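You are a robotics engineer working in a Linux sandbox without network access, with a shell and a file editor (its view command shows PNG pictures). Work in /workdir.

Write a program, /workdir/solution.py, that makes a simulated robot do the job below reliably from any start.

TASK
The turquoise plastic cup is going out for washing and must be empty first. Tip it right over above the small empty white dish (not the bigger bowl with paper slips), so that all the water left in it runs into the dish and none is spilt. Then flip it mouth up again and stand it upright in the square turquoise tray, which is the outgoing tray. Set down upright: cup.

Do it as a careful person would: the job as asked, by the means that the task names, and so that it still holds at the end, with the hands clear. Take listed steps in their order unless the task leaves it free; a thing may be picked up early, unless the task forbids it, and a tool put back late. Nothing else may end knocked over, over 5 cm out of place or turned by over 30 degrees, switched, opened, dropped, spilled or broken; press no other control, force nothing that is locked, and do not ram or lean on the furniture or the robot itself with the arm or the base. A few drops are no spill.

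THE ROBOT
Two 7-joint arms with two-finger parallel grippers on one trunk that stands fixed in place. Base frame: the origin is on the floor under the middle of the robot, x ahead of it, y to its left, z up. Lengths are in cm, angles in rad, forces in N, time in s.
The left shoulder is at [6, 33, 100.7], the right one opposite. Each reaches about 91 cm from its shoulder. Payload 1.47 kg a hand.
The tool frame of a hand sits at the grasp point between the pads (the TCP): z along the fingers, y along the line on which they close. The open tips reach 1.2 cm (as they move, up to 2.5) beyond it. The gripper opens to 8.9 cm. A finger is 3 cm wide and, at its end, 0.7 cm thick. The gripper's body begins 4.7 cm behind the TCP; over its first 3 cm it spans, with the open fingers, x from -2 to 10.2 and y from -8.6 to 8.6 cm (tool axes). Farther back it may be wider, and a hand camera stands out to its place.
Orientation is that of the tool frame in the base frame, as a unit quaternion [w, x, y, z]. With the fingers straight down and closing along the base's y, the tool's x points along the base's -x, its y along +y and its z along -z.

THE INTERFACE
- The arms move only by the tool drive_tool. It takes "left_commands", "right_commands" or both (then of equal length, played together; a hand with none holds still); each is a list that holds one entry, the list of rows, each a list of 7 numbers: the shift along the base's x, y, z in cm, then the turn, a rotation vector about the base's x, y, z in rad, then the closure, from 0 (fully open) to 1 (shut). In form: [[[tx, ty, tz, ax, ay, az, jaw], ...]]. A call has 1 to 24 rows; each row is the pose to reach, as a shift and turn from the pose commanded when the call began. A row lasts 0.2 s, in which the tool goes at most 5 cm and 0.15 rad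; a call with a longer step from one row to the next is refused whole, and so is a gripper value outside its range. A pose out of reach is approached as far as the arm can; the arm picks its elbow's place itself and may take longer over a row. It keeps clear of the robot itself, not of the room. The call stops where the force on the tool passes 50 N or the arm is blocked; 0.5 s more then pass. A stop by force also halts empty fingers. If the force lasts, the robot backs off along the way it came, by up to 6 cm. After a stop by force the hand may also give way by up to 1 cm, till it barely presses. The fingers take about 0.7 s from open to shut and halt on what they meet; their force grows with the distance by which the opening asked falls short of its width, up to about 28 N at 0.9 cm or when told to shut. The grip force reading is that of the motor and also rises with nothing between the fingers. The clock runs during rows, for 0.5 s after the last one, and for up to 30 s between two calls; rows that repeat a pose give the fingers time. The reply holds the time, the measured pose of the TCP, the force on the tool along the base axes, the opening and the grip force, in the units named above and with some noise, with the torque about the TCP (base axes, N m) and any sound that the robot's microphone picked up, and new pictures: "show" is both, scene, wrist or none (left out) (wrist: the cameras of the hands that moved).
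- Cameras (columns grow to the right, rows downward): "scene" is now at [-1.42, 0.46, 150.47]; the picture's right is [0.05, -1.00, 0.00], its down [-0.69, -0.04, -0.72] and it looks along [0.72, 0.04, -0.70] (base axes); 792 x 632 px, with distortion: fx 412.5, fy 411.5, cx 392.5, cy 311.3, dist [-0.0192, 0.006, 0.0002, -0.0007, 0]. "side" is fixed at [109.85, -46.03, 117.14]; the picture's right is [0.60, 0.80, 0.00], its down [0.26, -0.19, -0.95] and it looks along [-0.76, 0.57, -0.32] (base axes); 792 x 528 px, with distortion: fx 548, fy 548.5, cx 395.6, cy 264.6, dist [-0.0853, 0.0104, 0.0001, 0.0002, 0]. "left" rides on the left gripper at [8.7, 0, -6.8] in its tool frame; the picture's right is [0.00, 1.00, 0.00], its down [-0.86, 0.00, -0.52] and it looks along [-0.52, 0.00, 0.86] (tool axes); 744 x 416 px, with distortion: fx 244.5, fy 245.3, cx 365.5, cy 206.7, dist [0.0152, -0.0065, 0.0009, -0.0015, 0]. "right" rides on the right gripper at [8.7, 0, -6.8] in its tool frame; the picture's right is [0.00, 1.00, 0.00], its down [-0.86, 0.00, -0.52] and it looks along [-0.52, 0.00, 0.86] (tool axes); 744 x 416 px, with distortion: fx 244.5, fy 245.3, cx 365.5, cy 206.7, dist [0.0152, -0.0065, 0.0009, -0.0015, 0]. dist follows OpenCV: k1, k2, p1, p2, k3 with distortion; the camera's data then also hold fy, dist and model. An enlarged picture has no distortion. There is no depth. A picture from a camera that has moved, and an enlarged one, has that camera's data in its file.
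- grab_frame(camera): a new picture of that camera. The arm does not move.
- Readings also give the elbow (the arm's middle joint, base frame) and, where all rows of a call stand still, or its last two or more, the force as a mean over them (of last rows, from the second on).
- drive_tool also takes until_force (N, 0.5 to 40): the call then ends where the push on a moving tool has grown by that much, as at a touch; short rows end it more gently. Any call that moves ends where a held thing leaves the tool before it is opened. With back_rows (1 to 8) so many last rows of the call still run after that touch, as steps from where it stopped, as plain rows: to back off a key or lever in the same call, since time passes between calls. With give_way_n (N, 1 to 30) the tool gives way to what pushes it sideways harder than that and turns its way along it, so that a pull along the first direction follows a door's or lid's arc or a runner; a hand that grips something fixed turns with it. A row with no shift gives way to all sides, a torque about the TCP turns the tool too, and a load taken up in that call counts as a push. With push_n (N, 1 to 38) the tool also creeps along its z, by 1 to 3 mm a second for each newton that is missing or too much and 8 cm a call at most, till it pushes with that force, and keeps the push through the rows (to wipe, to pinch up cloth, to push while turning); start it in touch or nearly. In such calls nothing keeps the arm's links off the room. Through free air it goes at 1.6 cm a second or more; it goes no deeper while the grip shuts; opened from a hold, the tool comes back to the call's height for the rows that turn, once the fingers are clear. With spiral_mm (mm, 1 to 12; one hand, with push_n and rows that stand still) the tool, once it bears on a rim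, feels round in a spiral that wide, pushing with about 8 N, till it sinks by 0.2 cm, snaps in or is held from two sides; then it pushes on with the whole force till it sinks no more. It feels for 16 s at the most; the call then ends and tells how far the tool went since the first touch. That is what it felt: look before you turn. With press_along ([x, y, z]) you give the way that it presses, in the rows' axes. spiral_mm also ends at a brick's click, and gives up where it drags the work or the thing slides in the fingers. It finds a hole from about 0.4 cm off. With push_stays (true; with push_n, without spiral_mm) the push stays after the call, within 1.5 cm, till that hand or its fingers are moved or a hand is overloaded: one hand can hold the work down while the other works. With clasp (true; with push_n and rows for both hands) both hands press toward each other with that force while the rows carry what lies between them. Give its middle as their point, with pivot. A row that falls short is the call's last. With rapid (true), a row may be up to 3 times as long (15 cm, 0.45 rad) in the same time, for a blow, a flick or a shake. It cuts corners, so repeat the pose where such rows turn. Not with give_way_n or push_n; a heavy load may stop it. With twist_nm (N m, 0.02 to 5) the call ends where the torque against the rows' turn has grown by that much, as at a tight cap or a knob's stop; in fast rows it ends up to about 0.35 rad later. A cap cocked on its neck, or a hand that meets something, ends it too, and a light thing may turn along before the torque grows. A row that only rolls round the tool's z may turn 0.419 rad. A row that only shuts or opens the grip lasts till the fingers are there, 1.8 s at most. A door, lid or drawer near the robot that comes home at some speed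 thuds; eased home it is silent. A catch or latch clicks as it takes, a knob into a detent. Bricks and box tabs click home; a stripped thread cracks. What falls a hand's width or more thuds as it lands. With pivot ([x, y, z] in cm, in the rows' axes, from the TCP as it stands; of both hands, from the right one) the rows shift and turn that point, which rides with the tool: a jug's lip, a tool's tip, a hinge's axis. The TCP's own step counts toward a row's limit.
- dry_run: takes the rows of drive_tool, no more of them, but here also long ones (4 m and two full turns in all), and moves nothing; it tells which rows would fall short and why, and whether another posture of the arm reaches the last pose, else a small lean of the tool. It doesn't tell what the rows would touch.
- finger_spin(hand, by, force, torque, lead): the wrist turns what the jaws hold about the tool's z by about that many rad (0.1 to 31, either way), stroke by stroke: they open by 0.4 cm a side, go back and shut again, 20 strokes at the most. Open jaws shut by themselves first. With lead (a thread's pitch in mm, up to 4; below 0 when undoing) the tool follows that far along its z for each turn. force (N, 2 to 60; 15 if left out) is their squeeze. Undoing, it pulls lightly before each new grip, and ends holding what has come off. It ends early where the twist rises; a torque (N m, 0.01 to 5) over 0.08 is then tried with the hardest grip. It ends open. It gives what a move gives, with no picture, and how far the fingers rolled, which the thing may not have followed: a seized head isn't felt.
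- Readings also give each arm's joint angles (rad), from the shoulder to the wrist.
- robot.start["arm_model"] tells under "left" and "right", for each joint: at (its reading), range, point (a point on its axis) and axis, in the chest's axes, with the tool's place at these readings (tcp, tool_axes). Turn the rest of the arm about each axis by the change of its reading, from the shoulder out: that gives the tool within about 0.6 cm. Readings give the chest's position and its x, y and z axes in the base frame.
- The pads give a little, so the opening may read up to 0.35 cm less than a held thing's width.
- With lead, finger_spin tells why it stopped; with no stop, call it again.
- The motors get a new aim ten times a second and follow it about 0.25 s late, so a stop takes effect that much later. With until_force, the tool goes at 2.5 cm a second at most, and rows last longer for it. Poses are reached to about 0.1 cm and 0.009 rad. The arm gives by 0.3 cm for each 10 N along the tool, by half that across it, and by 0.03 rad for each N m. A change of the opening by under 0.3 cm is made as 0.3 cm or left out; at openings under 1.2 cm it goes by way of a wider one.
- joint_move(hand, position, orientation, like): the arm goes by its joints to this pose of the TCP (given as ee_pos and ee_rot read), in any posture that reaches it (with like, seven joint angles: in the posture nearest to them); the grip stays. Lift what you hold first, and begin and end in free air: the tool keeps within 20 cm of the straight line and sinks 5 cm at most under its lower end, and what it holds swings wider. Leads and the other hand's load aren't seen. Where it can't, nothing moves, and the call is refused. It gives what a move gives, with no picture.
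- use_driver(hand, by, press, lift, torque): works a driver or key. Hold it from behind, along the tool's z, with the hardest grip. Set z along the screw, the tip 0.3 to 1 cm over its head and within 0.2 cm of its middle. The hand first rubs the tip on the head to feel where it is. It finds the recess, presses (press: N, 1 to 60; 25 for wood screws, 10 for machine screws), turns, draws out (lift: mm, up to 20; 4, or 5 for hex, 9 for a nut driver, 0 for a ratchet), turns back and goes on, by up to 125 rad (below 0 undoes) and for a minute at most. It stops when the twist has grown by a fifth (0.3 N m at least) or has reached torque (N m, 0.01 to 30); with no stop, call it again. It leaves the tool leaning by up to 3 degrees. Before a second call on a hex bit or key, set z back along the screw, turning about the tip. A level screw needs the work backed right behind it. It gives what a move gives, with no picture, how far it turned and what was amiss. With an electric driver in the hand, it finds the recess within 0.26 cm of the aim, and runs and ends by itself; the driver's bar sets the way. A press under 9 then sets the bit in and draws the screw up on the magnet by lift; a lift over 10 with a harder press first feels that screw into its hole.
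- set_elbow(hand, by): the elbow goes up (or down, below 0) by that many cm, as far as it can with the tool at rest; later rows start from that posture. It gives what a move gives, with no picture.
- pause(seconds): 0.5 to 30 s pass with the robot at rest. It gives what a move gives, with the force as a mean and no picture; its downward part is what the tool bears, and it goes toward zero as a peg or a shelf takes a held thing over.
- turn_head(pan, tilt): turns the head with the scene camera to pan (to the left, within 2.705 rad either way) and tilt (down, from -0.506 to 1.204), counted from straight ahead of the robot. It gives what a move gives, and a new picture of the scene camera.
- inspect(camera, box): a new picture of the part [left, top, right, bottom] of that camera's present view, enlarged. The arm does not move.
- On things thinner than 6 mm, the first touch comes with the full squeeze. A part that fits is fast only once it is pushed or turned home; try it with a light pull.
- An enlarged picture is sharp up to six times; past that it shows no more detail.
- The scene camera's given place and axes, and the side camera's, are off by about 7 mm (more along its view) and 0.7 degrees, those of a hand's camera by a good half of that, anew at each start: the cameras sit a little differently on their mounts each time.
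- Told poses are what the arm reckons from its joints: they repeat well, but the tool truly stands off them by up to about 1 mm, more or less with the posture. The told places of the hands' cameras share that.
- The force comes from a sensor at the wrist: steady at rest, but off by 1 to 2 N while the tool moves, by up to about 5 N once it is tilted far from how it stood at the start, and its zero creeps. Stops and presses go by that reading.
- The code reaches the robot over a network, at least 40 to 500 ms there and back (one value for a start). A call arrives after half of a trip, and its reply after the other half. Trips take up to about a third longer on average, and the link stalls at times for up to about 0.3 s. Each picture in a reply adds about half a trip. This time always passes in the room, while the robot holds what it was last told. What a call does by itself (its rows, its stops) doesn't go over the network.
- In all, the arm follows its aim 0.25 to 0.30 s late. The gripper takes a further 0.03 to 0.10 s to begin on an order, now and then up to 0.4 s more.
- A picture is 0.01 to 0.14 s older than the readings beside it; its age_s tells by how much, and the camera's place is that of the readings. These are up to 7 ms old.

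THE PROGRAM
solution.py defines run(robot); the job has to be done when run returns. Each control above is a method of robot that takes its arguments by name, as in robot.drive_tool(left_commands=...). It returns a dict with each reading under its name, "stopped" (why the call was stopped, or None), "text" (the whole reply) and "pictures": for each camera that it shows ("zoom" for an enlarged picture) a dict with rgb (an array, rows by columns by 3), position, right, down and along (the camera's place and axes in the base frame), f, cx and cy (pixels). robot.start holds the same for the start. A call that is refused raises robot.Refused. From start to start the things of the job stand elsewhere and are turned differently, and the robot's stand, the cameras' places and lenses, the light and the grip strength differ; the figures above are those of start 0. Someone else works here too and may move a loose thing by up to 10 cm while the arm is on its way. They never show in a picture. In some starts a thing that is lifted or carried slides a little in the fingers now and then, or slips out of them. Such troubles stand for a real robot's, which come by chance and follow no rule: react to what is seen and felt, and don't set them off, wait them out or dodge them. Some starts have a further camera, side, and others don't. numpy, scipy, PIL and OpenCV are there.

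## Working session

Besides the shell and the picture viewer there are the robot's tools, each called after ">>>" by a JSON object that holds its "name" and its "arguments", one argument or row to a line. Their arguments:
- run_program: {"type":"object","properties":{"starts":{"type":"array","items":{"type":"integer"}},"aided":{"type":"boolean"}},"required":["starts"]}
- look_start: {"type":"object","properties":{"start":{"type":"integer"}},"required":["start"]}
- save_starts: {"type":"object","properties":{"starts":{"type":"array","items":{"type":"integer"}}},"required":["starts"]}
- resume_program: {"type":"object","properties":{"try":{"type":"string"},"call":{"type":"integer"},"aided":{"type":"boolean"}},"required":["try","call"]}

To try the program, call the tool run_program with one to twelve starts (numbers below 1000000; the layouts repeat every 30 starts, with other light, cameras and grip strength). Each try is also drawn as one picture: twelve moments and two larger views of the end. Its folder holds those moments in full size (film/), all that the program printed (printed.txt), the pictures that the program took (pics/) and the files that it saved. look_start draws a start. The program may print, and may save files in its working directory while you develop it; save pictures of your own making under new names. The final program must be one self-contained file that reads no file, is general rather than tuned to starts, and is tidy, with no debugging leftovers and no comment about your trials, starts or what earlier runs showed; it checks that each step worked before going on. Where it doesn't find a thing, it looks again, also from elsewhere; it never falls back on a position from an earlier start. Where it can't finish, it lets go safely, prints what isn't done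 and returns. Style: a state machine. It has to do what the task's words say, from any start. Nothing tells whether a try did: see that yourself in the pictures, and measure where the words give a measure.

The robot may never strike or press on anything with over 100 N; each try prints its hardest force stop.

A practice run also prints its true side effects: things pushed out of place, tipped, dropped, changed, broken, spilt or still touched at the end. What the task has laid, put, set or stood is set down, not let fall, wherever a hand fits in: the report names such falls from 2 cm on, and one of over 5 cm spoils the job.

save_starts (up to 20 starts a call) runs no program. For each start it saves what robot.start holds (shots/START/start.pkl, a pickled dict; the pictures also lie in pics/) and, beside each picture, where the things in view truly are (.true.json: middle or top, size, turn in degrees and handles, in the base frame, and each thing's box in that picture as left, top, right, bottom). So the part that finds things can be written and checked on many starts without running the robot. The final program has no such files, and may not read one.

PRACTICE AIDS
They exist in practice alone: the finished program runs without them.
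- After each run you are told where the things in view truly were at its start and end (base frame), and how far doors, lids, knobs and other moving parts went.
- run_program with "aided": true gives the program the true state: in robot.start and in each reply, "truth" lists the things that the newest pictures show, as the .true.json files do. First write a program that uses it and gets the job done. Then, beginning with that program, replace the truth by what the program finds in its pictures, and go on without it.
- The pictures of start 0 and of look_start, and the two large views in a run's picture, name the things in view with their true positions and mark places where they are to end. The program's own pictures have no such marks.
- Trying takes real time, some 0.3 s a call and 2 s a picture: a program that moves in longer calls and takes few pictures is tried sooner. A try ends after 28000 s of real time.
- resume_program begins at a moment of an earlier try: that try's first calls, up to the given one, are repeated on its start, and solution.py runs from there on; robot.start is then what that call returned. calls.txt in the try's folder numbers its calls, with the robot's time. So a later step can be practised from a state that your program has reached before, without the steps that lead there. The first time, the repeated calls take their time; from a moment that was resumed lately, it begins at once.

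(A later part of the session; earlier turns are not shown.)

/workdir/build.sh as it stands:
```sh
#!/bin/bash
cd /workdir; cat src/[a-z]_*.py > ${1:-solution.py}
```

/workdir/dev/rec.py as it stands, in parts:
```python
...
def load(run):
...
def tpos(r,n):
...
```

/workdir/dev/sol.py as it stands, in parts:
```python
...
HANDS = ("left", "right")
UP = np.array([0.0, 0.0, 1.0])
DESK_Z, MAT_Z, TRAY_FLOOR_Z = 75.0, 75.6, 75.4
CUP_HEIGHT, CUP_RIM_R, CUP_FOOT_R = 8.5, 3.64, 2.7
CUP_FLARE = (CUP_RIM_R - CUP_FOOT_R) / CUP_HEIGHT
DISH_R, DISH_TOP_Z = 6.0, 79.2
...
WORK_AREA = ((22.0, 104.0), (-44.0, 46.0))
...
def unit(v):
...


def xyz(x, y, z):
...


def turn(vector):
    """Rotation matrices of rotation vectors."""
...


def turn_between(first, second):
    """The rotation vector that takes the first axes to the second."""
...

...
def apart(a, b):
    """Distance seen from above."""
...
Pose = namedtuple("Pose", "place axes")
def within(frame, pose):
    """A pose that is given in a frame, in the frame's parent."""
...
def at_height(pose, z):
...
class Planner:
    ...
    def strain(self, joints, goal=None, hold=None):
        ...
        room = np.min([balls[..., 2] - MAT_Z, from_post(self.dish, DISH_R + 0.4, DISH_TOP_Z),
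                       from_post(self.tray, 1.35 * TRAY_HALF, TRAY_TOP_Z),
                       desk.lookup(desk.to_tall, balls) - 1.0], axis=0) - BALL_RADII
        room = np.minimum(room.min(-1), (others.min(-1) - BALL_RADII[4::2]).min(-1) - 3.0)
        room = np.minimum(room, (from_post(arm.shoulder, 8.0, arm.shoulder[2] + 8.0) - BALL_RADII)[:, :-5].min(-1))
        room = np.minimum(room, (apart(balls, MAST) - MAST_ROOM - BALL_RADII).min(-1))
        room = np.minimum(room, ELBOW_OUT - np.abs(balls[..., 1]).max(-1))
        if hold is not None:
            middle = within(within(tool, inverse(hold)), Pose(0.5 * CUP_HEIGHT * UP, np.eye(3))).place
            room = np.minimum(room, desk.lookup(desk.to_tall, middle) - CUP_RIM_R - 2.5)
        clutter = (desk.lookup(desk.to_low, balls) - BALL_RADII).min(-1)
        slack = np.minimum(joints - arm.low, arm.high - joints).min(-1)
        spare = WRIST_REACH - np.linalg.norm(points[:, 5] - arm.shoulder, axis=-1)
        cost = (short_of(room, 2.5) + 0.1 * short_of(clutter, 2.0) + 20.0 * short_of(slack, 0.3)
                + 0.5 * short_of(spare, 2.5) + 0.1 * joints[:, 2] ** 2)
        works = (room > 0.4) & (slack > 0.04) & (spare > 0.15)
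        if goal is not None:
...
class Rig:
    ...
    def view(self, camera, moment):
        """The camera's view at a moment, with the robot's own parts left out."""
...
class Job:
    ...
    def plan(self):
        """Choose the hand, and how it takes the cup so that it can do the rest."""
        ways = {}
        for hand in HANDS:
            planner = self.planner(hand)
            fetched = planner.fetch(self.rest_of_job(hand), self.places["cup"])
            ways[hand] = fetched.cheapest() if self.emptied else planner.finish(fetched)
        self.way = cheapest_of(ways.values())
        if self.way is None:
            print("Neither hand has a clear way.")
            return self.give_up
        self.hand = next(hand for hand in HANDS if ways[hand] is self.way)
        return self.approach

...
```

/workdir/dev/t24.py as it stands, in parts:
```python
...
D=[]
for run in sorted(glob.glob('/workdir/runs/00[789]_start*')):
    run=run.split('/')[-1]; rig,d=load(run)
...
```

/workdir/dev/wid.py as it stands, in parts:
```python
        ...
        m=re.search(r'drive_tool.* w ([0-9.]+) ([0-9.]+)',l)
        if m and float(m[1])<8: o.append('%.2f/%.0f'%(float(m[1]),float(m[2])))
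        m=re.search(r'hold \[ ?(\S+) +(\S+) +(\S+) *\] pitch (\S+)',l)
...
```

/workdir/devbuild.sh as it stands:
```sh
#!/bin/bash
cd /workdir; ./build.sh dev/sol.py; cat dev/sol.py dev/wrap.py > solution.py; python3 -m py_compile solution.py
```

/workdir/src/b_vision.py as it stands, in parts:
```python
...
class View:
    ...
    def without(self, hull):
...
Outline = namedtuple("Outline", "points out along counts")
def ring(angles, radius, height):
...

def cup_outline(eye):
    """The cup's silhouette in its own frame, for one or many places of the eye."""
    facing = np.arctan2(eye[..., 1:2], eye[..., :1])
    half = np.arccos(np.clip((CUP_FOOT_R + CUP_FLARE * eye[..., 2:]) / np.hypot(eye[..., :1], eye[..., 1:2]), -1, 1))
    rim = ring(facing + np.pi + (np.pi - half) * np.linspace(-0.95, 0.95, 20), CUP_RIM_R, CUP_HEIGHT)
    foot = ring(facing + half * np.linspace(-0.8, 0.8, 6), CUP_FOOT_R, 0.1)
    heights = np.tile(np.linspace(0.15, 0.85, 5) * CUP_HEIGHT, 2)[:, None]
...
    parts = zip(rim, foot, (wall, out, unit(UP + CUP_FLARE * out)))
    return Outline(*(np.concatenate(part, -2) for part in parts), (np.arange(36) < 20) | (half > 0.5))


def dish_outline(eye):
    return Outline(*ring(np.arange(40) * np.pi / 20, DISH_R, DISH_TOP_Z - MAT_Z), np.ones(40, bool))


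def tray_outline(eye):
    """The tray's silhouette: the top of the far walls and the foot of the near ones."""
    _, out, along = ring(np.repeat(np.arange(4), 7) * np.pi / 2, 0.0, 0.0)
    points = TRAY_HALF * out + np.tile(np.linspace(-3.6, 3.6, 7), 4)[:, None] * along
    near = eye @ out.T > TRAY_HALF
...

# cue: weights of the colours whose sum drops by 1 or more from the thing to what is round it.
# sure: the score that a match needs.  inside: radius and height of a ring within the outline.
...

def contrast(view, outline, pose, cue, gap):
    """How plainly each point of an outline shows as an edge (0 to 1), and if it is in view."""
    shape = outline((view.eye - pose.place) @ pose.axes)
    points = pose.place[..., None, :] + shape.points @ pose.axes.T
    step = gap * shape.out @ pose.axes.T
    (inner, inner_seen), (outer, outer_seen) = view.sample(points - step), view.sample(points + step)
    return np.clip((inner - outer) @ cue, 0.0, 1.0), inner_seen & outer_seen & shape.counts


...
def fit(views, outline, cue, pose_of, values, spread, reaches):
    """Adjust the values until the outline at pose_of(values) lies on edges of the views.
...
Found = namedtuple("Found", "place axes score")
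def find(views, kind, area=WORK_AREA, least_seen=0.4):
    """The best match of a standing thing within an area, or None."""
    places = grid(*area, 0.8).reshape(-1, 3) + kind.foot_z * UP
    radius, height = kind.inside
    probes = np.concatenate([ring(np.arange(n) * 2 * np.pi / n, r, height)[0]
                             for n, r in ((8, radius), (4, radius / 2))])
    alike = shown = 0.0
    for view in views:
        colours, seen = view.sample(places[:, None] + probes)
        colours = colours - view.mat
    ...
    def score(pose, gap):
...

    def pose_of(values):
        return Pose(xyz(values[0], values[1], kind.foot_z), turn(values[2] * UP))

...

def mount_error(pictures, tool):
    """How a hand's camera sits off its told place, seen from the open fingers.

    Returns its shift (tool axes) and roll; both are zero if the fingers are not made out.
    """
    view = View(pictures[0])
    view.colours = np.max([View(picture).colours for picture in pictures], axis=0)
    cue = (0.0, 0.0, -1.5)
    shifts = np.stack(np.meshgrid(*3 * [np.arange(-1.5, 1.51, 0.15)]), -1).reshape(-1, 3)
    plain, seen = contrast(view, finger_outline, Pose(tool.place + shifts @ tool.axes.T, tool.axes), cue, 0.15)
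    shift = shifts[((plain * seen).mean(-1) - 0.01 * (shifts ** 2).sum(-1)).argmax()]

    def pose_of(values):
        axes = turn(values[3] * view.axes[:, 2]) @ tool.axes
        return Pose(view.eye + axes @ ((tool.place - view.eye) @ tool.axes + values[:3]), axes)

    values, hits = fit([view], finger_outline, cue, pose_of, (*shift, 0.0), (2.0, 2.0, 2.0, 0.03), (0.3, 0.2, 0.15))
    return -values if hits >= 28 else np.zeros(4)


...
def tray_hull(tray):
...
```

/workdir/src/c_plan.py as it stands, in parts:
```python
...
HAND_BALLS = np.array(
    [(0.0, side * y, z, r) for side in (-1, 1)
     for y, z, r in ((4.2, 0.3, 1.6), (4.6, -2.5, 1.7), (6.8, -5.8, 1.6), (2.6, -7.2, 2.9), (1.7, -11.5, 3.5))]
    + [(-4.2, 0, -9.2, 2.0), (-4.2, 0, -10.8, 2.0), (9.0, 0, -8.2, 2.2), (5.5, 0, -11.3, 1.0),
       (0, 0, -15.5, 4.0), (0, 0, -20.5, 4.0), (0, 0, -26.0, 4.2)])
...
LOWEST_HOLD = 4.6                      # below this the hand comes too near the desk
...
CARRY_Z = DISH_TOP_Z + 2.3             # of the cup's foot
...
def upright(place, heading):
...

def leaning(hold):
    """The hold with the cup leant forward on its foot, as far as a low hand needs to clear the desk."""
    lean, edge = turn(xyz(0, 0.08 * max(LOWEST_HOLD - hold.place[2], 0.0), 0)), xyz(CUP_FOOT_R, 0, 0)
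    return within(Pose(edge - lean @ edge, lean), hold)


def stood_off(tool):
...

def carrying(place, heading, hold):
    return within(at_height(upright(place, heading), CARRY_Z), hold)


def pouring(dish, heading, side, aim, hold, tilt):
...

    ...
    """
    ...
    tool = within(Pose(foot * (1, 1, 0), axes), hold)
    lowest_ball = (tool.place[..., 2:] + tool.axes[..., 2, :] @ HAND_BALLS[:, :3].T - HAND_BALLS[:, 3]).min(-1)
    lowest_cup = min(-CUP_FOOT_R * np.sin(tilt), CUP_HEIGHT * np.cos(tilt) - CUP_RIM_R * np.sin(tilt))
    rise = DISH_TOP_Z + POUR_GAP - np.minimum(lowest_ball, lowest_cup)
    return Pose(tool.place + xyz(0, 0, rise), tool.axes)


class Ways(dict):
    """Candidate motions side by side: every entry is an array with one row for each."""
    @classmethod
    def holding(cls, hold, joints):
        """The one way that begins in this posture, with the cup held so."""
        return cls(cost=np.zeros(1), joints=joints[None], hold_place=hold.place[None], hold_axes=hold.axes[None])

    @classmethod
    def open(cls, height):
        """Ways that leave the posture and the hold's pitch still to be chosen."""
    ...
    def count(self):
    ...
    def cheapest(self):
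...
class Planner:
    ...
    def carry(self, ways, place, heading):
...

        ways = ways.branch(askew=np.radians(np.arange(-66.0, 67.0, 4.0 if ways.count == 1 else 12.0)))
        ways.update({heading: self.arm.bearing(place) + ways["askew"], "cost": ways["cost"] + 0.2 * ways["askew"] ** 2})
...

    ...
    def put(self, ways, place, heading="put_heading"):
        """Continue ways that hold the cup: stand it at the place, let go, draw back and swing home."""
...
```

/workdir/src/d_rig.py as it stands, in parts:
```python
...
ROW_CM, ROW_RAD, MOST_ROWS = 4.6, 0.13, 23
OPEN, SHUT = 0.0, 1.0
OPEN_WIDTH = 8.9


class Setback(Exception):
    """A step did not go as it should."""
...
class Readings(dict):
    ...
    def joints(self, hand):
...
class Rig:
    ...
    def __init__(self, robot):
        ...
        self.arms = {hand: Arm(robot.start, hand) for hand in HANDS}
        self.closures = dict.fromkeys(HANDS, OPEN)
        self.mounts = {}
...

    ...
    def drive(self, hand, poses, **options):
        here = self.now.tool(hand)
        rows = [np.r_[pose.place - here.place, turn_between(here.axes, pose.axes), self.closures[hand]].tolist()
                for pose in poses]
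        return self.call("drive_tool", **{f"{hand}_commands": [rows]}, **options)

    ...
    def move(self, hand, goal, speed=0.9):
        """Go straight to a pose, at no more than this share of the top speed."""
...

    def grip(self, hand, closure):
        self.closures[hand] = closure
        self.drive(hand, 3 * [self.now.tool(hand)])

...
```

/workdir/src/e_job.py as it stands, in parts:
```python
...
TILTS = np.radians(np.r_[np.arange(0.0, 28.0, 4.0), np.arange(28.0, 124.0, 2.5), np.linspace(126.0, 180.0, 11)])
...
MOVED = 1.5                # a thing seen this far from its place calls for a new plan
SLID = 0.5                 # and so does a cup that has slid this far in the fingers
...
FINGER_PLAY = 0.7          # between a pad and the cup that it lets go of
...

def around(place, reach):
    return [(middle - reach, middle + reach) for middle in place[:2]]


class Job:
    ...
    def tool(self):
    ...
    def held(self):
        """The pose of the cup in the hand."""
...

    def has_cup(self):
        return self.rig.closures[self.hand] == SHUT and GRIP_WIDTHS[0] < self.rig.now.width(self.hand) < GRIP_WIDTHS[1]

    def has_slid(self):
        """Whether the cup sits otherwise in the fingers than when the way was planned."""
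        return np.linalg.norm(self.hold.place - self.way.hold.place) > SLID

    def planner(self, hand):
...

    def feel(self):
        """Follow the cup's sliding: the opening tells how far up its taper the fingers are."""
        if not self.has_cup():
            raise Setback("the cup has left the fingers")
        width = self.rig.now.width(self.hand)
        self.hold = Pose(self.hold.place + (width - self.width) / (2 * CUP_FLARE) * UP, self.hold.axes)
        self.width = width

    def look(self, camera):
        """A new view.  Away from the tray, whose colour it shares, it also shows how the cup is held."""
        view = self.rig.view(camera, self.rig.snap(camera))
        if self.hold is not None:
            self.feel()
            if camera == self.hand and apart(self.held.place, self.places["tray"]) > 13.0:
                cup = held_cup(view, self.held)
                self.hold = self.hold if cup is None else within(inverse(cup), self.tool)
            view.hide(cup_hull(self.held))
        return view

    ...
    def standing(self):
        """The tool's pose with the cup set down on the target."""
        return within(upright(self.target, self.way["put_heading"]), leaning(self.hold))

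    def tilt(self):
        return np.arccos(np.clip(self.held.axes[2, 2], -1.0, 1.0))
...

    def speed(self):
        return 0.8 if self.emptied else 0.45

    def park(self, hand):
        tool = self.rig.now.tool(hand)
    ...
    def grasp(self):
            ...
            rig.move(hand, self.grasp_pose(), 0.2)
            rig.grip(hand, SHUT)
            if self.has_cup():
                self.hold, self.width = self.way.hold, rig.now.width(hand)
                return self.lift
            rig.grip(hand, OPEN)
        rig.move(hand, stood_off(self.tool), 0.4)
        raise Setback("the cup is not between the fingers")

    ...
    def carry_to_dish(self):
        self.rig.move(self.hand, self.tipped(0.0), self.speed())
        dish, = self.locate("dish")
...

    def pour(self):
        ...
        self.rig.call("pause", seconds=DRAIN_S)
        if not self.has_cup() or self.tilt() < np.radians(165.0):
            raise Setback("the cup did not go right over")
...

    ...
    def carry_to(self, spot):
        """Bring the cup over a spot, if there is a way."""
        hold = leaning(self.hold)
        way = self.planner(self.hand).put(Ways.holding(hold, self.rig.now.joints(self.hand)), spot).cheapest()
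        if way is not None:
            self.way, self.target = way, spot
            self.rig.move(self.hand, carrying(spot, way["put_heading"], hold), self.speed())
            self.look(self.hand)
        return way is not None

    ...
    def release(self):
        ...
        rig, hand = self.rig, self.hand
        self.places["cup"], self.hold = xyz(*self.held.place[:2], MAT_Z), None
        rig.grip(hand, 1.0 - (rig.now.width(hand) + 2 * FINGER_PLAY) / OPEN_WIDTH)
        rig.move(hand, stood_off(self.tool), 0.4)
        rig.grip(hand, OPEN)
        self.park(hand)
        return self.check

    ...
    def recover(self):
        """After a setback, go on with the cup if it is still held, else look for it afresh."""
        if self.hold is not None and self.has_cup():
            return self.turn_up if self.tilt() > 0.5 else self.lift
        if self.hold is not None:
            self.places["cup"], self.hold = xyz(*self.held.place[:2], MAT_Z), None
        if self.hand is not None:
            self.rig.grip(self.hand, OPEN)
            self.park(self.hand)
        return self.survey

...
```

```bash
cd /workdir && python3 - <<'E'
def sub(f,a,b):
    s=open(f).read(); assert s.count(a)==1,(f,a,s.count(a)); open(f,'w').write(s.replace(a,b))
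V,P,R,J='src/b_vision.py','src/c_plan.py','src/d_rig.py','src/e_job.py'
sub(R,'OPEN, SHUT = 0.0, 1.0\nOPEN_WIDTH = 8.9\n','OPEN_WIDTH = 8.9\n')
sub(R,'self.closures = dict.fromkeys(HANDS, OPEN)','self.openings = dict.fromkeys(HANDS, OPEN_WIDTH)')
sub(R,'''        here = self.now.tool(hand)
        rows = [np.r_[pose.place - here.place, turn_between(here.axes, pose.axes), self.closures[hand]].tolist()
                for pose in poses]
''','''        here, closure = self.now.tool(hand), 1.0 - self.openings[hand] / OPEN_WIDTH
        rows = [np.r_[pose.place - here.place, turn_between(here.axes, pose.axes), closure].tolist() for pose in poses]
''')
sub(R,'''    def grip(self, hand, closure):
        self.closures[hand] = closure
''','''    def grip(self, hand, opening):
        self.openings[hand] = min(opening, OPEN_WIDTH)
''')
sub(P,'''def leaning(hold):
    """The hold with the cup leant forward on its foot, as far as a low hand needs to clear the desk."""
    lean, edge = turn(xyz(0, 0.08 * max(LOWEST_HOLD - hold.place[2], 0.0), 0)), xyz(CUP_FOOT_R, 0, 0)
    return within(Pose(edge - lean @ edge, lean), hold)
''','''def leaning(hold, lean):
    """The hold with the cup leant forward on the edge of its foot, which raises the wrist."""
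    axes, edge = turn(xyz(0, lean, 0)), xyz(CUP_FOOT_R, 0, 0)
    return within(Pose(edge - axes @ edge, axes), hold)
''')
sub(P,'''def carrying(place, heading, hold):
    return within(at_height(upright(place, heading), CARRY_Z), hold)
''','''def underside(tool):
    """The height of the hand's lowest part."""
    return (tool.place[..., 2:] + tool.axes[..., 2, :] @ HAND_BALLS[:, :3].T - HAND_BALLS[:, 3]).min(-1)


def carrying(place, heading, hold):
    return within(at_height(upright(place, heading), CARRY_Z - np.minimum(underside(hold), 0.0)), hold)
''')
sub(P,'''    lowest_ball = (tool.place[..., 2:] + tool.axes[..., 2, :] @ HAND_BALLS[:, :3].T - HAND_BALLS[:, 3]).min(-1)
''','')
sub(P,'np.minimum(lowest_ball, lowest_cup)','np.minimum(underside(tool), lowest_cup)')
sub(P,'''    def holding(cls, hold, joints):
        """The one way that begins in this posture, with the cup held so."""
        return cls(cost=np.zeros(1), joints=joints[None], hold_place=hold.place[None], hold_axes=hold.axes[None])
''','''    def holding(cls, hold, joints, leans=(0.0,)):
        """Ways that begin in this posture, with the cup held so and leant by one of the leans."""
        leans = np.array(leans)
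        hold = leaning(hold, leans)
        return cls(cost=20.0 * leans, lean=leans, joints=np.tile(joints, (len(leans), 1)),
                   hold_place=hold.place, hold_axes=hold.axes)
''')
sub(P,'4.0 if ways.count == 1 else 12.0','4.0 if "lean" in ways else 12.0')
sub(P,'''AIMS =''','''LEANS = (0.0, 0.08, 0.16, 0.24, 0.32)
AIMS =''')
sub(J,'''    def has_cup(self):
        return self.rig.closures[self.hand] == SHUT and GRIP_WIDTHS[0] < self.rig.now.width(self.hand) < GRIP_WIDTHS[1]

''','')
sub(J,'''        return np.linalg.norm(self.hold.place - self.way.hold.place) > SLID
''','''        return np.linalg.norm(leaning(self.hold, self.way["lean"]).place - self.way.hold.place) > SLID
''')
sub(J,'''    def feel(self):
        """Follow the cup's sliding: the opening tells how far up its taper the fingers are."""
        if not self.has_cup():
            raise Setback("the cup has left the fingers")
        width = self.rig.now.width(self.hand)
''','''    def squeeze(self, least_width):
        """Tighten the fingers until they press on the cup; False if they get to the least width.

        They are never told to shut, which would wedge the tapered cup out of them.
        """
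        rig, hand = self.rig, self.hand
        while rig.now.width(hand) > least_width and rig.now.width(hand) - rig.openings[hand] < SQUEEZE / 2:
            rig.grip(hand, rig.openings[hand] - SQUEEZE)
        return rig.now.width(hand) > least_width

    def feel(self):
        """Keep hold of the cup and follow its sliding: the opening tells how far up it the fingers are."""
        if not self.squeeze(grip_width(0.0)):
            self.let_go()
            raise Setback("the cup has left the fingers")
        width = self.rig.now.width(self.hand)
''')
sub(J,'''    def look(self, camera):''','''    def let_go(self):
        self.places["cup"], self.hold = xyz(*self.held.place[:2], MAT_Z), None

    def look(self, camera):''')
sub(J,'''GRIP_WIDTHS = (5.3, 7.5)   # what the fingers read on the cup
''','''CARRY_SPEED = 0.45
SQUEEZE = 0.32             # the fingers are asked to close by about this much more than they can
''')
sub(J,'''def around(place, reach):''','''def grip_width(height):
    """What the fingers read on the cup at this height of the TCP."""
    return 2 * (CUP_FOOT_R + CUP_FLARE * height) + 0.15


def around(place, reach):''')
sub(J,'leaning(self.hold))\n\n    def tilt','leaning(self.hold, self.way["lean"]))\n\n    def tilt')
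sub(J,'''    def speed(self):
        return 0.8 if self.emptied else 0.45

''','')
s=open(J).read().replace('self.speed()','CARRY_SPEED'); open(J,'w').write(s)
sub(J,'''            rig.grip(hand, SHUT)
            if self.has_cup():
''','''            width = grip_width(self.way.hold.place[2])
            rig.grip(hand, width - SQUEEZE)
            if self.squeeze(width - 0.6) and rig.now.width(hand) < width + 0.6:
''')
sub(J,'''            rig.grip(hand, OPEN)
        rig.move(hand, stood_off(self.tool), 0.4)
        raise''','''            rig.grip(hand, OPEN_WIDTH)
        rig.move(hand, stood_off(self.tool), 0.4)
        raise''')
sub(J,'''        if not self.has_cup() or self.tilt() < np.radians(165.0):''','''        self.feel()
        if self.tilt() < np.radians(165.0):''')
sub(J,'''        hold = leaning(self.hold)
        way = self.planner(self.hand).put(Ways.holding(hold, self.rig.now.joints(self.hand)), spot).cheapest()
        if way is not None:
            self.way, self.target = way, spot
            self.rig.move(self.hand, carrying(spot, way["put_heading"], hold), CARRY_SPEED)
''','''        ways = Ways.holding(self.hold, self.rig.now.joints(self.hand), LEANS)
        way = self.planner(self.hand).put(ways, spot).cheapest()
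        if way is not None:
            self.way, self.target = way, spot
            self.rig.move(self.hand, carrying(spot, way["put_heading"], way.hold), CARRY_SPEED)
''')
sub(J,'''        self.places["cup"], self.hold = xyz(*self.held.place[:2], MAT_Z), None
        rig.grip(hand, 1.0 - (rig.now.width(hand) + 2 * FINGER_PLAY) / OPEN_WIDTH)
        rig.move(hand, stood_off(self.tool), 0.4)
        rig.grip(hand, OPEN)
''','''        self.let_go()
        rig.grip(hand, rig.now.width(hand) + 2 * FINGER_PLAY)
        rig.move(hand, stood_off(self.tool), 0.4)
        rig.grip(hand, OPEN_WIDTH)
''')
sub(J,'''        if self.hold is not None and self.has_cup():
            return self.turn_up if self.tilt() > 0.5 else self.lift
        if self.hold is not None:
            self.places["cup"], self.hold = xyz(*self.held.place[:2], MAT_Z), None
        if self.hand is not None:
            self.rig.grip(self.hand, OPEN)
''','''        if self.hold is not None:
            self.feel()
            return self.turn_up if self.tilt() > 0.5 else self.lift
        if self.hand is not None:
            self.rig.grip(self.hand, OPEN_WIDTH)
''')
sub(J,'''            if self.hold is not None and self.has_cup():''','''            if self.hold is not None:''')
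E
./devbuild.sh; grep -n "SHUT\|OPEN\b\|has_cup" src/*
```

```text
(no output)
```

>>> {"name": "run_program", "arguments": {
  "starts": [26,8,21,6,10,16],
  "aided": true
}}

```text
start 26: the program ran to its end; ended at 170 s after 82 calls; force stops 0; side effects: none; picture: runs/011_start26/film.png
truly, at the start (base frame, cm): brush water cup middle [65.7, 0.9, 79.9], turned -124.0 degrees; white sorting dish middle [71.3, 24.3, 77.4], turned -106.0 degrees; scrap tray top [56.4, -27.6, 75.4], turned 99.0 degrees; scrap tray middle [56.4, -27.6, 76.5], turned 99.0 degrees
truly, at the end (base frame, cm): brush water cup middle [55.9, -27.7, 79.7], turned 154.0 degrees; white sorting dish middle [71.3, 24.3, 77.4], turned -106.0 degrees; scrap tray top [56.4, -27.6, 75.4], turned 99.0 degrees; purple tasselled tag middle [61.0, 40.5, 83.2], turned -90.0 degrees; teal album cover middle [58.0, 44.2, 81.8], turned to -0.0 degrees (shut 0.0, open 150.0); winter mini album middle [61.6, 43.3, 82.1], turned -90.0 degrees; pocket album page middle [61.1, 40.0, 80.7], turned to 0.0 degrees (shut 0.0, open 120.0)
truly, parts that move: blue album back cover turns from 0 (shut) to 120 (open) degrees: 0 at the start, 0 to 0 on the way, 0 at the end; pale blue album page turns from 0 (shut) to 120 (open) degrees: 0 at the start, 0 to 0 on the way, 0 at the end; silver yarn wrap turns from 0 (shut) to 170 (open) degrees: 0 at the start, 0 to 0 on the way, 0 at the end; pocket album page turns from 0 (shut) to 120 (open) degrees: 0 at the start, 0 to 0 on the way, 0 at the end; thick yarn strands turns from 0 (shut) to 170 (open) degrees: -0 at the start, -0 to -0 on the way, -0 at the end; upper yarn knot turns from 0 (shut) to 190 (open) degrees: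 0 at the start, 0 to 0 on the way, 0 at the end; long yarn tassel turns from 0 (shut) to 190 (open) degrees: -0 at the start, -0 to -0 on the way, -0 at the end; teal album cover turns from 0 (shut) to 150 (open) degrees: -0 at the start, -0 to -0 on the way, -0 at the end
carry_to_tray: stopped in row 9 (right hand): the held thing left the tool; the commanded pose is now the measured one
recover: the cup has left the fingers
Done: the cup was emptied into the dish and stands in the tray.

start 8: the program ran to its end; ended at 133 s after 57 calls; force stops 0; side effects: none; picture: runs/011_start8/film.png
truly, at the start (base frame, cm): brush water cup middle [67.5, 7.4, 79.9], turned 137.0 degrees; white sorting dish middle [85.4, 24.1, 77.4], turned 160.0 degrees; scrap tray top [65.5, -26.6, 75.4], turned -13.0 degrees
truly, at the end (base frame, cm): brush water cup middle [84.5, 24.6, 80.3], turned 179.0 degrees; white sorting dish middle [85.4, 24.1, 77.4], turned 160.0 degrees; scrap tray top [65.5, -26.6, 75.4], turned -13.0 degrees
truly, parts that move: blue album back cover turns from 0 (shut) to 120 (open) degrees: 0 at the start, 0 to 0 on the way, 0 at the end; pocket album page turns from 0 (shut) to 120 (open) degrees: 0 at the start, 0 to 0 on the way, 0 at the end; pale blue album page turns from 0 (shut) to 120 (open) degrees: 0 at the start, 0 to 0 on the way, 0 at the end; teal album cover turns from 0 (shut) to 150 (open) degrees: -0 at the start, -0 to -0 on the way, -0 at the end; silver yarn wrap turns from 0 (shut) to 170 (open) degrees: 0 at the start, 0 to 0 on the way, 0 at the end; thick yarn strands turns from 0 (shut) to 170 (open) degrees: -0 at the start, -0 to -0 on the way, -0 at the end; long yarn tassel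 turns from 0 (shut) to 190 (open) degrees: -0 at the start, -0 to -0 on the way, -0 at the end; upper yarn knot turns from 0 (shut) to 190 (open) degrees: 0 at the start, 0 to 0 on the way, 0 at the end
turn_up: stopped in row 18 (left hand): the held thing left the tool; the commanded pose is now the measured one
recover: the cup has left the fingers
Not found standing on the desk: dish
Not done: the cup is not standing in the tray.

start 21: the program ran to its end; ended at 108 s after 49 calls; force stops 0; side effects: none; picture: runs/011_start21/film.png
truly, at the start (base frame, cm): brush water cup middle [55.1, 14.5, 79.9], turned 164.0 degrees; white sorting dish middle [88.9, 17.1, 77.4], turned 108.0 degrees; scrap tray top [63.9, -28.4, 75.4], turned -3.0 degrees; purple tasselled tag middle [66.0, 35.5, 83.2], turned -90.0 degrees; teal album cover middle [63.0, 39.2, 81.8], turned to -0.0 degrees (shut 0.0, open 150.0); lilac vellum scrap middle [58.6, 34.3, 75.6], its own corners [[56.5, 36.3, 75.6], [57.9, 33.4, 75.6], [60.5, 31.7, 75.6], [59.4, 35.7, 75.6]], 100% lying open; pocket album page middle [66.1, 35.0, 80.7], turned to 0.0 degrees (shut 0.0, open 120.0); winter mini album middle [66.6, 38.3, 82.1], turned -90.0 degrees; blue album back cover middle [70.7, 31.8, 81.4], turned to 0.0 degrees (shut 0.0, open 120.0); pale blue album page middle [69.4, 34.6, 81.3], turned to 0.0 degrees (shut 0.0, open 120.0); thick yarn strands middle [71.1, 39.5, 84.8], turned to -0.0 degrees (shut 0.0, open 170.0); silver yarn wrap middle [73.0, 38.9, 86.0], turned to 0.0 degrees (shut 0.0, open 170.0); round album tag middle [65.6, 42.9, 80.2], turned to 0.0 degrees (shut 0.0, open 150.0); long yarn tassel middle [73.1, 38.3, 83.0], turned to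 -0.0 degrees (shut 0.0, open 190.0); upper yarn knot middle [74.0, 40.6, 86.0], turned to 0.0 degrees (shut 0.0, open 190.0)
truly, at the end (base frame, cm): brush water cup middle [63.9, -28.3, 79.7], turned 97.0 degrees; white sorting dish middle [88.9, 17.1, 77.4], turned 108.0 degrees; scrap tray top [63.9, -28.4, 75.4], turned -3.0 degrees; teal album cover middle [63.0, 39.2, 81.8], turned to -0.0 degrees (shut 0.0, open 150.0)
truly, parts that move: teal album cover turns from 0 (shut) to 150 (open) degrees: -0 at the start, -0 to -0 on the way, -0 at the end; pocket album page turns from 0 (shut) to 120 (open) degrees: 0 at the start, 0 to 0 on the way, 0 at the end; blue album back cover turns from 0 (shut) to 120 (open) degrees: 0 at the start, 0 to 0 on the way, 0 at the end; pale blue album page turns from 0 (shut) to 120 (open) degrees: 0 at the start, 0 to 0 on the way, 0 at the end; thick yarn strands turns from 0 (shut) to 170 (open) degrees: -0 at the start, -0 to -0 on the way, -0 at the end; silver yarn wrap turns from 0 (shut) to 170 (open) degrees: 0 at the start, 0 to 0 on the way, 0 at the end; round album tag turns from 0 (shut) to 150 (open) degrees: 0 at the start, 0 to 0 on the way, 0 at the end; long yarn tassel turns from 0 (shut) to 190 (open) degrees: -0 at the start, -0 to -0 on the way, -0 at the end
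Done: the cup was emptied into the dish and stands in the tray.

start 6: the program ran to its end; ended at 195 s after 95 calls; force stops 0; side effects: none; picture: runs/011_start6/film.png
truly, at the start (base frame, cm): brush water cup middle [63.1, 11.1, 79.9], turned 19.0 degrees; white sorting dish middle [84.8, 30.1, 77.4], turned 121.0 degrees; scrap tray top [64.6, -12.4, 75.4], turned -92.0 degrees
truly, at the end (base frame, cm): brush water cup middle [65.0, -11.9, 79.7], turned -14.0 degrees; white sorting dish middle [84.8, 30.1, 77.4], turned 121.0 degrees; scrap tray top [64.6, -12.4, 75.4], turned -92.0 degrees
truly, parts that move: blue album back cover turns from 0 (shut) to 120 (open) degrees: 0 at the start, 0 to 0 on the way, 0 at the end; pocket album page turns from 0 (shut) to 120 (open) degrees: 0 at the start, 0 to 0 on the way, 0 at the end; pale blue album page turns from 0 (shut) to 120 (open) degrees: 0 at the start, 0 to 0 on the way, 0 at the end; teal album cover turns from 0 (shut) to 150 (open) degrees: -0 at the start, -0 to -0 on the way, -0 at the end; silver yarn wrap turns from 0 (shut) to 170 (open) degrees: 0 at the start, 0 to 0 on the way, 0 at the end; thick yarn strands turns from 0 (shut) to 170 (open) degrees: -0 at the start, -0 to -0 on the way, -0 at the end; long yarn tassel turns from 0 (shut) to 190 (open) degrees: -0 at the start, -0 to -0 on the way, -0 at the end; upper yarn knot turns from 0 (shut) to 190 (open) degrees: 0 at the start, 0 to 0 on the way, 0 at the end
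Done: the cup was emptied into the dish and stands in the tray.

start 10: the program ran to its end; ended at 97 s after 48 calls; force stops 0; side effects: none; picture: runs/011_start10/film.png
truly, at the start (base frame, cm): brush water cup middle [65.3, 6.7, 79.9], turned -1.0 degrees; white sorting dish middle [79.1, 15.5, 77.4], turned -142.0 degrees; scrap tray top [66.5, -31.4, 75.4], turned 114.0 degrees
truly, at the end (base frame, cm): brush water cup middle [66.4, -31.5, 79.7], turned -58.0 degrees; white sorting dish middle [79.1, 15.5, 77.4], turned -142.0 degrees; scrap tray top [66.5, -31.4, 75.4], turned 114.0 degrees
truly, parts that move: blue album back cover turns from 0 (shut) to 120 (open) degrees: 0 at the start, 0 to 0 on the way, 0 at the end; pocket album page turns from 0 (shut) to 120 (open) degrees: 0 at the start, 0 to 0 on the way, 0 at the end; pale blue album page turns from 0 (shut) to 120 (open) degrees: 0 at the start, 0 to 0 on the way, 0 at the end; teal album cover turns from 0 (shut) to 150 (open) degrees: -0 at the start, -0 to -0 on the way, -0 at the end; silver yarn wrap turns from 0 (shut) to 170 (open) degrees: 0 at the start, 0 to 0 on the way, 0 at the end; thick yarn strands turns from 0 (shut) to 170 (open) degrees: -0 at the start, -0 to -0 on the way, -0 at the end; upper yarn knot turns from 0 (shut) to 190 (open) degrees: 0 at the start, 0 to 0 on the way, 0 at the end; round album tag turns from 0 (shut) to 150 (open) degrees: 0 at the start, 0 to 0 on the way, 0 at the end
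Done: the cup was emptied into the dish and stands in the tray.

start 16: the program ran to its end; ended at 105 s after 52 calls; force stops 0; side effects: none; picture: runs/011_start16/film.png
truly, at the start (base frame, cm): brush water cup middle [58.1, -4.9, 79.9], turned -35.0 degrees; white sorting dish middle [57.2, 9.7, 77.4], turned 61.0 degrees; scrap tray top [86.5, -18.8, 75.4], turned 11.0 degrees; purple tasselled tag middle [66.0, 35.5, 83.2], turned -90.0 degrees; teal album cover middle [63.0, 39.2, 81.8], turned to -0.0 degrees (shut 0.0, open 150.0); lilac vellum scrap middle [58.6, 34.3, 75.6], its own corners [[56.5, 36.3, 75.6], [57.9, 33.4, 75.6], [60.5, 31.7, 75.6], [59.4, 35.7, 75.6]], 100% lying open; pocket album page middle [66.1, 35.0, 80.7], turned to 0.0 degrees (shut 0.0, open 120.0); winter mini album middle [66.6, 38.3, 82.1], turned -90.0 degrees; blue album back cover middle [70.7, 31.8, 81.4], turned to 0.0 degrees (shut 0.0, open 120.0); pale blue album page middle [69.4, 34.6, 81.3], turned to 0.0 degrees (shut 0.0, open 120.0); thick yarn strands middle [71.1, 39.5, 84.8], turned to -0.0 degrees (shut 0.0, open 170.0); silver yarn wrap middle [73.0, 38.9, 86.0], turned to 0.0 degrees (shut 0.0, open 170.0); round album tag middle [65.6, 42.9, 80.2], turned to 0.0 degrees (shut 0.0, open 150.0); long yarn tassel middle [73.1, 38.3, 83.0], turned to -0.0 degrees (shut 0.0, open 190.0); upper yarn knot middle [74.0, 40.6, 86.0], turned to 0.0 degrees (shut 0.0, open 190.0)
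truly, at the end (base frame, cm): brush water cup middle [86.1, -18.9, 79.7], turned -58.0 degrees; white sorting dish middle [57.2, 9.7, 77.4], turned 61.0 degrees; scrap tray top [86.5, -18.8, 75.4], turned 11.0 degrees; teal album cover middle [63.0, 39.2, 81.8], turned to -0.0 degrees (shut 0.0, open 150.0)
truly, parts that move: teal album cover turns from 0 (shut) to 150 (open) degrees: -0 at the start, -0 to -0 on the way, -0 at the end; pocket album page turns from 0 (shut) to 120 (open) degrees: 0 at the start, 0 to 0 on the way, 0 at the end; blue album back cover turns from 0 (shut) to 120 (open) degrees: 0 at the start, 0 to 0 on the way, 0 at the end; pale blue album page turns from 0 (shut) to 120 (open) degrees: 0 at the start, 0 to 0 on the way, 0 at the end; thick yarn strands turns from 0 (shut) to 170 (open) degrees: -0 at the start, -0 to -0 on the way, -0 at the end; silver yarn wrap turns from 0 (shut) to 170 (open) degrees: 0 at the start, 0 to 0 on the way, 0 at the end; round album tag turns from 0 (shut) to 150 (open) degrees: 0 at the start, 0 to 0 on the way, 0 at the end; long yarn tassel turns from 0 (shut) to 190 (open) degrees: -0 at the start, -0 to -0 on the way, -0 at the end
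Done: the cup was emptied into the dish and stands in the tray.
```

```bash
cd /workdir && sed -i 's/float(m\[1\])<8:/float(m[1])<8 and st!="RELEASE":/' dev/wid.py; python3 dev/wid.py 011 | cut -c1-520; for s in 8 26; do echo == $s; grep -v "joint_move" runs/011_start$s/log.txt | cut -c1-170 | sed -n '/TURN_UP/,/SURVEY/p' | grep -v MOVED | head -14; done
```

```text
011_start6 6.84/18 6.84/18 <-0.3,6.0,15> 6.70/15 6.70/15 <-0.5,5.5,15> <-0.5,5.5,15> 6.70/15 <-0.5,5.4,15> |POU 6.62/16 6.62/15 6.62/15 |TUR 6.62/15 6.62/14 <-0.5,5.1,15> |CAR 6.55/16 6.44/15 <-0.5,4.3,15> <-0.5,4.3,15> |REG 6.44/15 6.44/15 6.44/15 |REL 7.06/18 6.98/16 <-0.3,6.2,13> |CAR 6.98/16 <-0.3,6.2,13> 6.98/15 6.98/15 |REL
011_start8 6.80/19 6.80/18 <-0.4,5.8,14> 6.80/18 <-0.4,5.8,14> |POU 6.80/18 6.80/17 6.80/17 |TUR 6.80/18 6.51/0 6.25/0 5.92/0 5.63/0 5.24/0
011_start10 6.97/18 6.99/15 <-0.3,6.1,13> 6.99/15 <-0.3,6.1,12> |POU 6.99/15 6.99/14 6.99/15 |TUR 6.99/15 6.99/14 <-0.2,6.1,12> |CAR 6.91/15 6.91/15 <-0.2,5.7,12> 6.91/16 6.91/16 |REL
011_start16 6.92/18 6.92/18 <-0.4,5.8,14> 6.92/18 <-0.3,5.8,14> |POU 6.92/18 6.92/18 6.92/17 |TUR 6.92/17 6.92/18 <-0.3,5.8,14> |CAR 6.80/15 6.80/15 <-0.3,5.3,14> <-0.3,5.3,14> |CAR 6.80/15 <-0.3,5.3,14> 6.80/15 6.80/15 |REL
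011_start21 6.83/18 6.83/18 <-0.4,5.9,14> 6.83/18 6.83/18 <-0.4,5.9,14> |POU 6.83/18 6.83/17 6.83/18 |TUR 6.83/18 6.83/18 <-0.5,5.9,14> |CAR 6.75/16 6.75/16 <-0.5,5.5,14> 6.75/15 6.75/16 |REL
011_start26 6.91/18 6.91/19 <-0.4,6.1,14> 6.88/16 <-0.5,6.1,15> |POU 6.88/18 6.88/17 6.78/15 |TUR 6.78/15 6.78/15 <-0.5,6.1,14> |CAR 6.72/16 6.56/0 6.27/0 5.89/0 5.60/1 5.31/0 7.17/18 7.17/18 <-0.4,6.8,14> |CAR 7.17/16 <-0.4,6.8,14> 7.17/16 7.10/16 |REL
== 8
TURN_UP
      drive_tool left t 73.0 [83.62, 27.39, 89.18] [ 0.47  1.07 -0.25  1.22 -1.74  1.09  0.76] w 6.8 17.7 F [-0.2, 2.3, -0.7] 
      drive_tool left t 78.2 [83.75, 26.02, 86.58] [ 0.38  1.03 -0.12  1.19 -1.59  0.98  2.19] w 6.51 0.1 F [-0.4, 1.8, -0.6] stopped in row 18 (left hand): the held thin
   SETBACK stopped in row 18 (left hand): the held thing left the tool; the commanded pose is now the measured one
RECOVER
      drive_tool left t 79.5 [83.74, 26.03, 86.55] [ 0.38  1.03 -0.12  1.19 -1.59  0.98  2.19] w 6.25 0.0 F [-0.3, 2.0, -0.7] 
      drive_tool left t 81.0 [83.74, 26.03, 86.55] [ 0.38  1.03 -0.12  1.19 -1.59  0.98  2.19] w 5.92 0.1 F [-0.2, 1.6, -0.5] 
      drive_tool left t 82.4 [83.74, 26.03, 86.55] [ 0.38  1.03 -0.12  1.19 -1.59  0.98  2.19] w 5.63 0.0 F [-0.2, 2.0, -0.6] 
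      drive_tool left t 83.8 [83.74, 26.03, 86.54] [ 0.38  1.03 -0.12  1.19 -1.59  0.98  2.19] w 5.24 0.2 F [-0.3, 1.8, -0.6] 
   SETBACK the cup has left the fingers
RECOVER
      drive_tool left t 85.6 [83.74, 26.03, 86.54] [ 0.38  1.03 -0.12  1.19 -1.59  0.98  2.19] w 8.89 0.1 F [-0.3, 1.9, -0.7] 
      drive_tool left t 88.0 [83.73, 26.04, 105.1] [ 0.36  0.76 -0.09  1.19 -1.45  0.99  1.86] w 8.89 0.0 F [-0.1, 1.7, -0.6] 
SURVEY
== 26
TURN_UP
      drive_tool right t 69.0 [73.29, 21.11, 89.15] [ 0.85  1.16 -0.22  0.98 -2.49  0.59  1.18] w 6.78 14.9 F [2.3, -1.0, -5.1] 
      drive_tool right t 73.2 [71.89, 21.75, 86.3] [ 0.6   1.16  0.23  0.96 -2.35  0.47  2.26] w 6.78 15.1 F [1.5, -0.6, -4.8] 
ROUTE
   locate ['right', 'left'] tray moved 0.78 at [ 56.05 -27.95] err [-0.35 -0.35];
   hold [-0.53 -0.11  6.06] pitch 14.5 err [-0.07  0.15 -0.11] {'yaw': -104.0, 'tilt': 1, 'foot_top_z': [80.3, 88.9]}
   way right cpu 0.3 cost 0.93 pitch 14 put_heading -48 before [ 0.48  0.33  0.07  2.32 -1.62  1.28  2.63]
CARRY_TO_TRAY
      drive_tool right t 78.4 [63.73, -2.99, 86.99] [ 0.57  0.58  0.17  1.95 -2.    1.07  2.52] w 6.72 15.9 F [1.4, -1.0, -3.9] 
      drive_tool right t 80.6 [60.87, -11.63, 87.13] [ 0.55  0.47  0.15  2.12 -1.86  1.18  2.57] w 6.56 0.1 F [1.0, -1.3, -3.3] stopped in row 9 (right hand): the held th
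   SETBACK stopped in row 9 (right hand): the held thing left the tool; the commanded pose is now the measured one
RECOVER
      drive_tool right t 81.8 [60.89, -11.61, 87.17] [ 0.55  0.47  0.15  2.12 -1.85  1.18  2.57] w 6.27 0.4 F [0.9, -1.2, -2.6]  thud
      drive_tool right t 83.0 [60.88, -11.62, 87.21] [ 0.55  0.47  0.15  2.12 -1.85  1.18  2.57] w 5.89 0.3 F [0.9, -1.3, -1.9]  thud
```

```bash
cd /workdir && cp dev/sol.py dev/sol_old.py && python3 - <<'E'
def sub(f,a,b):
    s=open(f).read(); assert s.count(a)==1,(f,a,s.count(a)); open(f,'w').write(s.replace(a,b))
V='src/b_vision.py'
s=open(V).read()
i=s.index('def cup_outline'); j=s.index('def dish_outline')
s=s[:i]+'''def cup_outline(eye):
    """The cup's silhouette in its own frame, for one or many places of the eye."""
    facing, level = np.arctan2(eye[..., 1:2], eye[..., :1]), eye[..., 2:]
    half = np.arccos(np.clip((CUP_FOOT_R + CUP_FLARE * level) / np.hypot(eye[..., :1], eye[..., 1:2]), -1, 1))

    def arc(far, steps, radius, height):
        return ring(facing + np.where(far, np.pi + (np.pi - half) * steps, half * steps), radius, height)

    rim = arc(level > CUP_HEIGHT, np.linspace(-0.95, 0.95, 20), CUP_RIM_R, CUP_HEIGHT)
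    foot = arc(level < 0.0, np.linspace(-0.8, 0.8, 6), CUP_FOOT_R, 0.1)
    heights = np.tile(np.linspace(0.15, 0.85, 5) * CUP_HEIGHT, 2)[:, None]
    wall, out, _ = ring(facing + half * np.repeat([-1, 1], 5), CUP_FOOT_R + CUP_FLARE * heights, heights)
    points = np.concatenate([rim[0], foot[0], wall], -2)
    along = np.concatenate([rim[2], foot[2], unit(UP + CUP_FLARE * out)], -2)
    out = unit(np.cross(along, points - eye[..., None, :]))
    out *= np.sign((out * (points - CUP_MIDDLE)).sum(-1, keepdims=True))
    return Outline(points, out, along, (np.arange(36) < 20) | (half > 0.5))


'''+s[j:]
i=s.index('# cue: weights'); j=s.index('def contrast')
s=s[:i]+'''def fallen(tilt, heading):
    """The pose of a cup that is tilted toward a heading, with its middle above the origin."""
    axes = turn(tilt * xyz(-np.sin(heading), np.cos(heading), 0))
    height = max(CUP_MIDDLE[2] * np.cos(tilt) + CUP_FOOT_R * np.sin(tilt),
                 -CUP_MIDDLE[2] * np.cos(tilt) + CUP_RIM_R * np.sin(tilt))
    return Pose(height * UP - axes @ CUP_MIDDLE, axes)


# cue: weights of the colours whose sum drops by 1 or more from the thing to what is round it.
# sure: the score that a match needs.  rests: its likely poses about a point at the height foot_z.
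# free: which of x, y, z and the three turns are fitted.  inside: radius and height of a ring
# within the outline.  least, most: bounds of the colour on that ring, counted from the mat's.
Kind = namedtuple("Kind", "outline cue sure foot_z rests free inside least most")
STANDING = [Pose(np.zeros(3), turn(angle * UP)) for angle in np.arange(8) * np.pi / 16]
CUP = Kind(cup_outline, (7.0, 0.0, 0.0), 0.65, MAT_Z, STANDING[:1], [0, 1],
           (2.2, 6.0), (0.16, -0.1, -1.4), (0.5, 0.24, 0.2))
DISH = Kind(dish_outline, (5.0, 0.0, 2.5), 0.5, MAT_Z, STANDING[:1], [0, 1],
            (3.8, 3.6), (0.04, -0.02, -0.1), (0.26, 0.18, 0.8))
TRAY = Kind(tray_outline, (3.0, 0.0, 0.0), 0.6, DESK_Z, STANDING, [0, 1, 5],
            (3.0, 2.0), (0.38, -0.05, -0.9), (1.0, 0.28, 0.6))
FALLEN_CUP = CUP._replace(free=[0, 1, 2, 3, 4, 5], inside=(1.8, 4.0), rests=[
    fallen(tilt, heading) for tilt in np.radians([18, 40, 62, 84, 105]) for heading in np.arange(16) * np.pi / 8])


'''+s[j:]
i=s.index('    def pose_of(values):\n        return Pose(xyz(values[0], values[1], kind.foot_z)'); j=s.index('def mount_error')
s=s[:i]+'''    def refined(place, rest):
        def pose_of(values):
            change = np.eye(6)[:, kind.free] @ values
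            return within(Pose(place + change[:3], turn(change[3:])), rest)

        spread = np.repeat([3.0, 1.0], 3)[kind.free]
        pose = pose_of(fit(views, kind.outline, kind.cue, pose_of, 0.0 * spread, spread, (1.2, 0.7, 0.5))[0])
        return Found(*pose, score(pose, 0.45))

    scores = np.array([score(Pose(places + rest.place, rest.axes), 0.7) for rest in kind.rests])
    ups = np.array([rest.axes[:, 2] for rest in kind.rests])
    matches = []
    while len(matches) <= len(kind.free) and scores.max() > 0.35:
        which, where = np.unravel_index(scores.argmax(), scores.shape)
        matches.append(refined(places[where], kind.rests[which]))
        scores[np.ix_(ups @ ups[which] > 0.85, apart(places, places[where]) < 3.0)] = 0.0
    return max((match for match in matches if match.score > kind.sure), key=lambda match: match.score, default=None)


'''+s[j:]
s=s.replace('"""The best match of a standing thing within an area, or None."""','"""The best match of a thing within an area, or None."""')
open(V,'w').write(s)
sub('src/a_head.py','DISH_R, DISH_TOP_Z','CUP_MIDDLE = 0.5 * CUP_HEIGHT * UP\nDISH_R, DISH_TOP_Z')
sub('src/c_plan.py','Pose(0.5 * CUP_HEIGHT * UP, np.eye(3))','Pose(CUP_MIDDLE, np.eye(3))')
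E
./build.sh dev/sol.py
cat > dev/t25.py <<'E'
from rec import *
import sol_old
R={}
for run in sorted(glob.glob('/workdir/runs/00[789]_start*')):
    run=run.split('/')[-1]; rig,d=load(run); rec=d['rec']
    tr=rec[4]['truth']['tray']; hull=tray_hull(Pose(tpos(rec[4],'tray'),turn(np.radians(tr['yaw'])*UP)))
    sets=[('survey',rec[:4],0.4)]+[('watch',[r],0.4) for r in rec[4:7]]+[('appr%d'%i,[r],0.55) for i,r in enumerate([r for r in rec if r['state']=='approach' and r['camera']==r['hand']][:2])]+[('check',[r for r in rec if r['state']=='check'][:2],0.55)]
    for tag,rs,ls in sets:
        if not rs: continue
        vs=[view(rig,r).without(hull) for r in rs]; t=tpos(rs[-1],'cup')
        for nm,m in (('old',sol_old),('new',sol)):
            t0=time.process_time(); f=m.find(vs,m.CUP,WORK_AREA,ls)
            R.setdefault((tag,nm),[]).append([np.nan]*3 if f is None else [apart(f.place,t),f.score,time.process_time()-t0])
        if tag=='survey':
            t0=time.process_time(); f=find(vs,FALLEN_CUP,WORK_AREA,ls)
            R.setdefault((tag,'fallen'),[]).append([np.nan]*5 if f is None else [np.linalg.norm(f.place+f.axes@CUP_MIDDLE-t),f.score,time.process_time()-t0,np.degrees(np.arccos(f.axes[2,2])),f.score-R[tag,'new'][-1][1]])
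for k,v in R.items():
    v=np.array(v); print(k,len(v),'none',np.isnan(v[:,0]).sum(),'mean',np.nanmean(v,0),'max',np.nanmax(v,0),'min score %.2f'%np.nanmin(v[:,1]))
rig,d=load('010_start26'); rs=[r for r in d['rec'] if r['state']=='survey'][4:8]; r=rs[-1]
hull=tray_hull(Pose(tpos(r,'tray'),turn(np.radians(r['truth']['tray']['yaw'])*UP)))
vs=[view(rig,r).without(hull) for r in rs]; f=find(vs,FALLEN_CUP); print(f.place+f.axes@CUP_MIDDLE,f.axes[:,2],f.score,r['truth']['cup'])
E
cd dev && python3 t25.py
```

```text
('survey', 'old') 28 none 0 mean [0.28 0.86 0.18] max [0.65 0.95 0.23] min score 0.76
('survey', 'new') 28 none 0 mean [0.28 0.87 0.19] max [0.62 0.96 0.26] min score 0.78
('survey', 'fallen') 28 none 0 mean [0.35 0.88 1.4  2.25 0.01] max [0.72 0.96 1.63 9.81 0.07] min score 0.72
('watch', 'old') 84 none 4 mean [0.83 0.84 0.08] max [3.31 0.95 0.1 ] min score 0.67
('watch', 'new') 84 none 1 mean [0.85 0.85 0.08] max [3.32 0.95 0.12] min score 0.66
('appr0', 'old') 28 none 1 mean [0.28 0.79 0.07] max [0.63 0.94 0.09] min score 0.67
('appr0', 'new') 28 none 2 mean [0.29 0.8  0.07] max [0.64 0.94 0.1 ] min score 0.68
('appr1', 'old') 28 none 0 mean [0.35 0.84 0.08] max [0.92 0.95 0.12] min score 0.69
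('appr1', 'new') 28 none 0 mean [0.35 0.85 0.08] max [0.91 0.95 0.12] min score 0.70
('check', 'old') 26 none 6 mean [1.62 0.84 0.11] max [27.08  0.94  0.15] min score 0.70
('check', 'new') 26 none 3 mean [1.52 0.86 0.12] max [27.08  0.95  0.18] min score 0.68
[ 60.6  -12.2   78.42] [ 0.88 -0.47 -0.06] 0.9109683490473114 {'name': 'brush water cup', 'centre': [61.1, -11.8, 78.2], 'size': [7.2, 7.0, 8.5], 'yaw': -124.0, 'tilt': 85, 'foot_top_z': [74.3, 82.1]}
```

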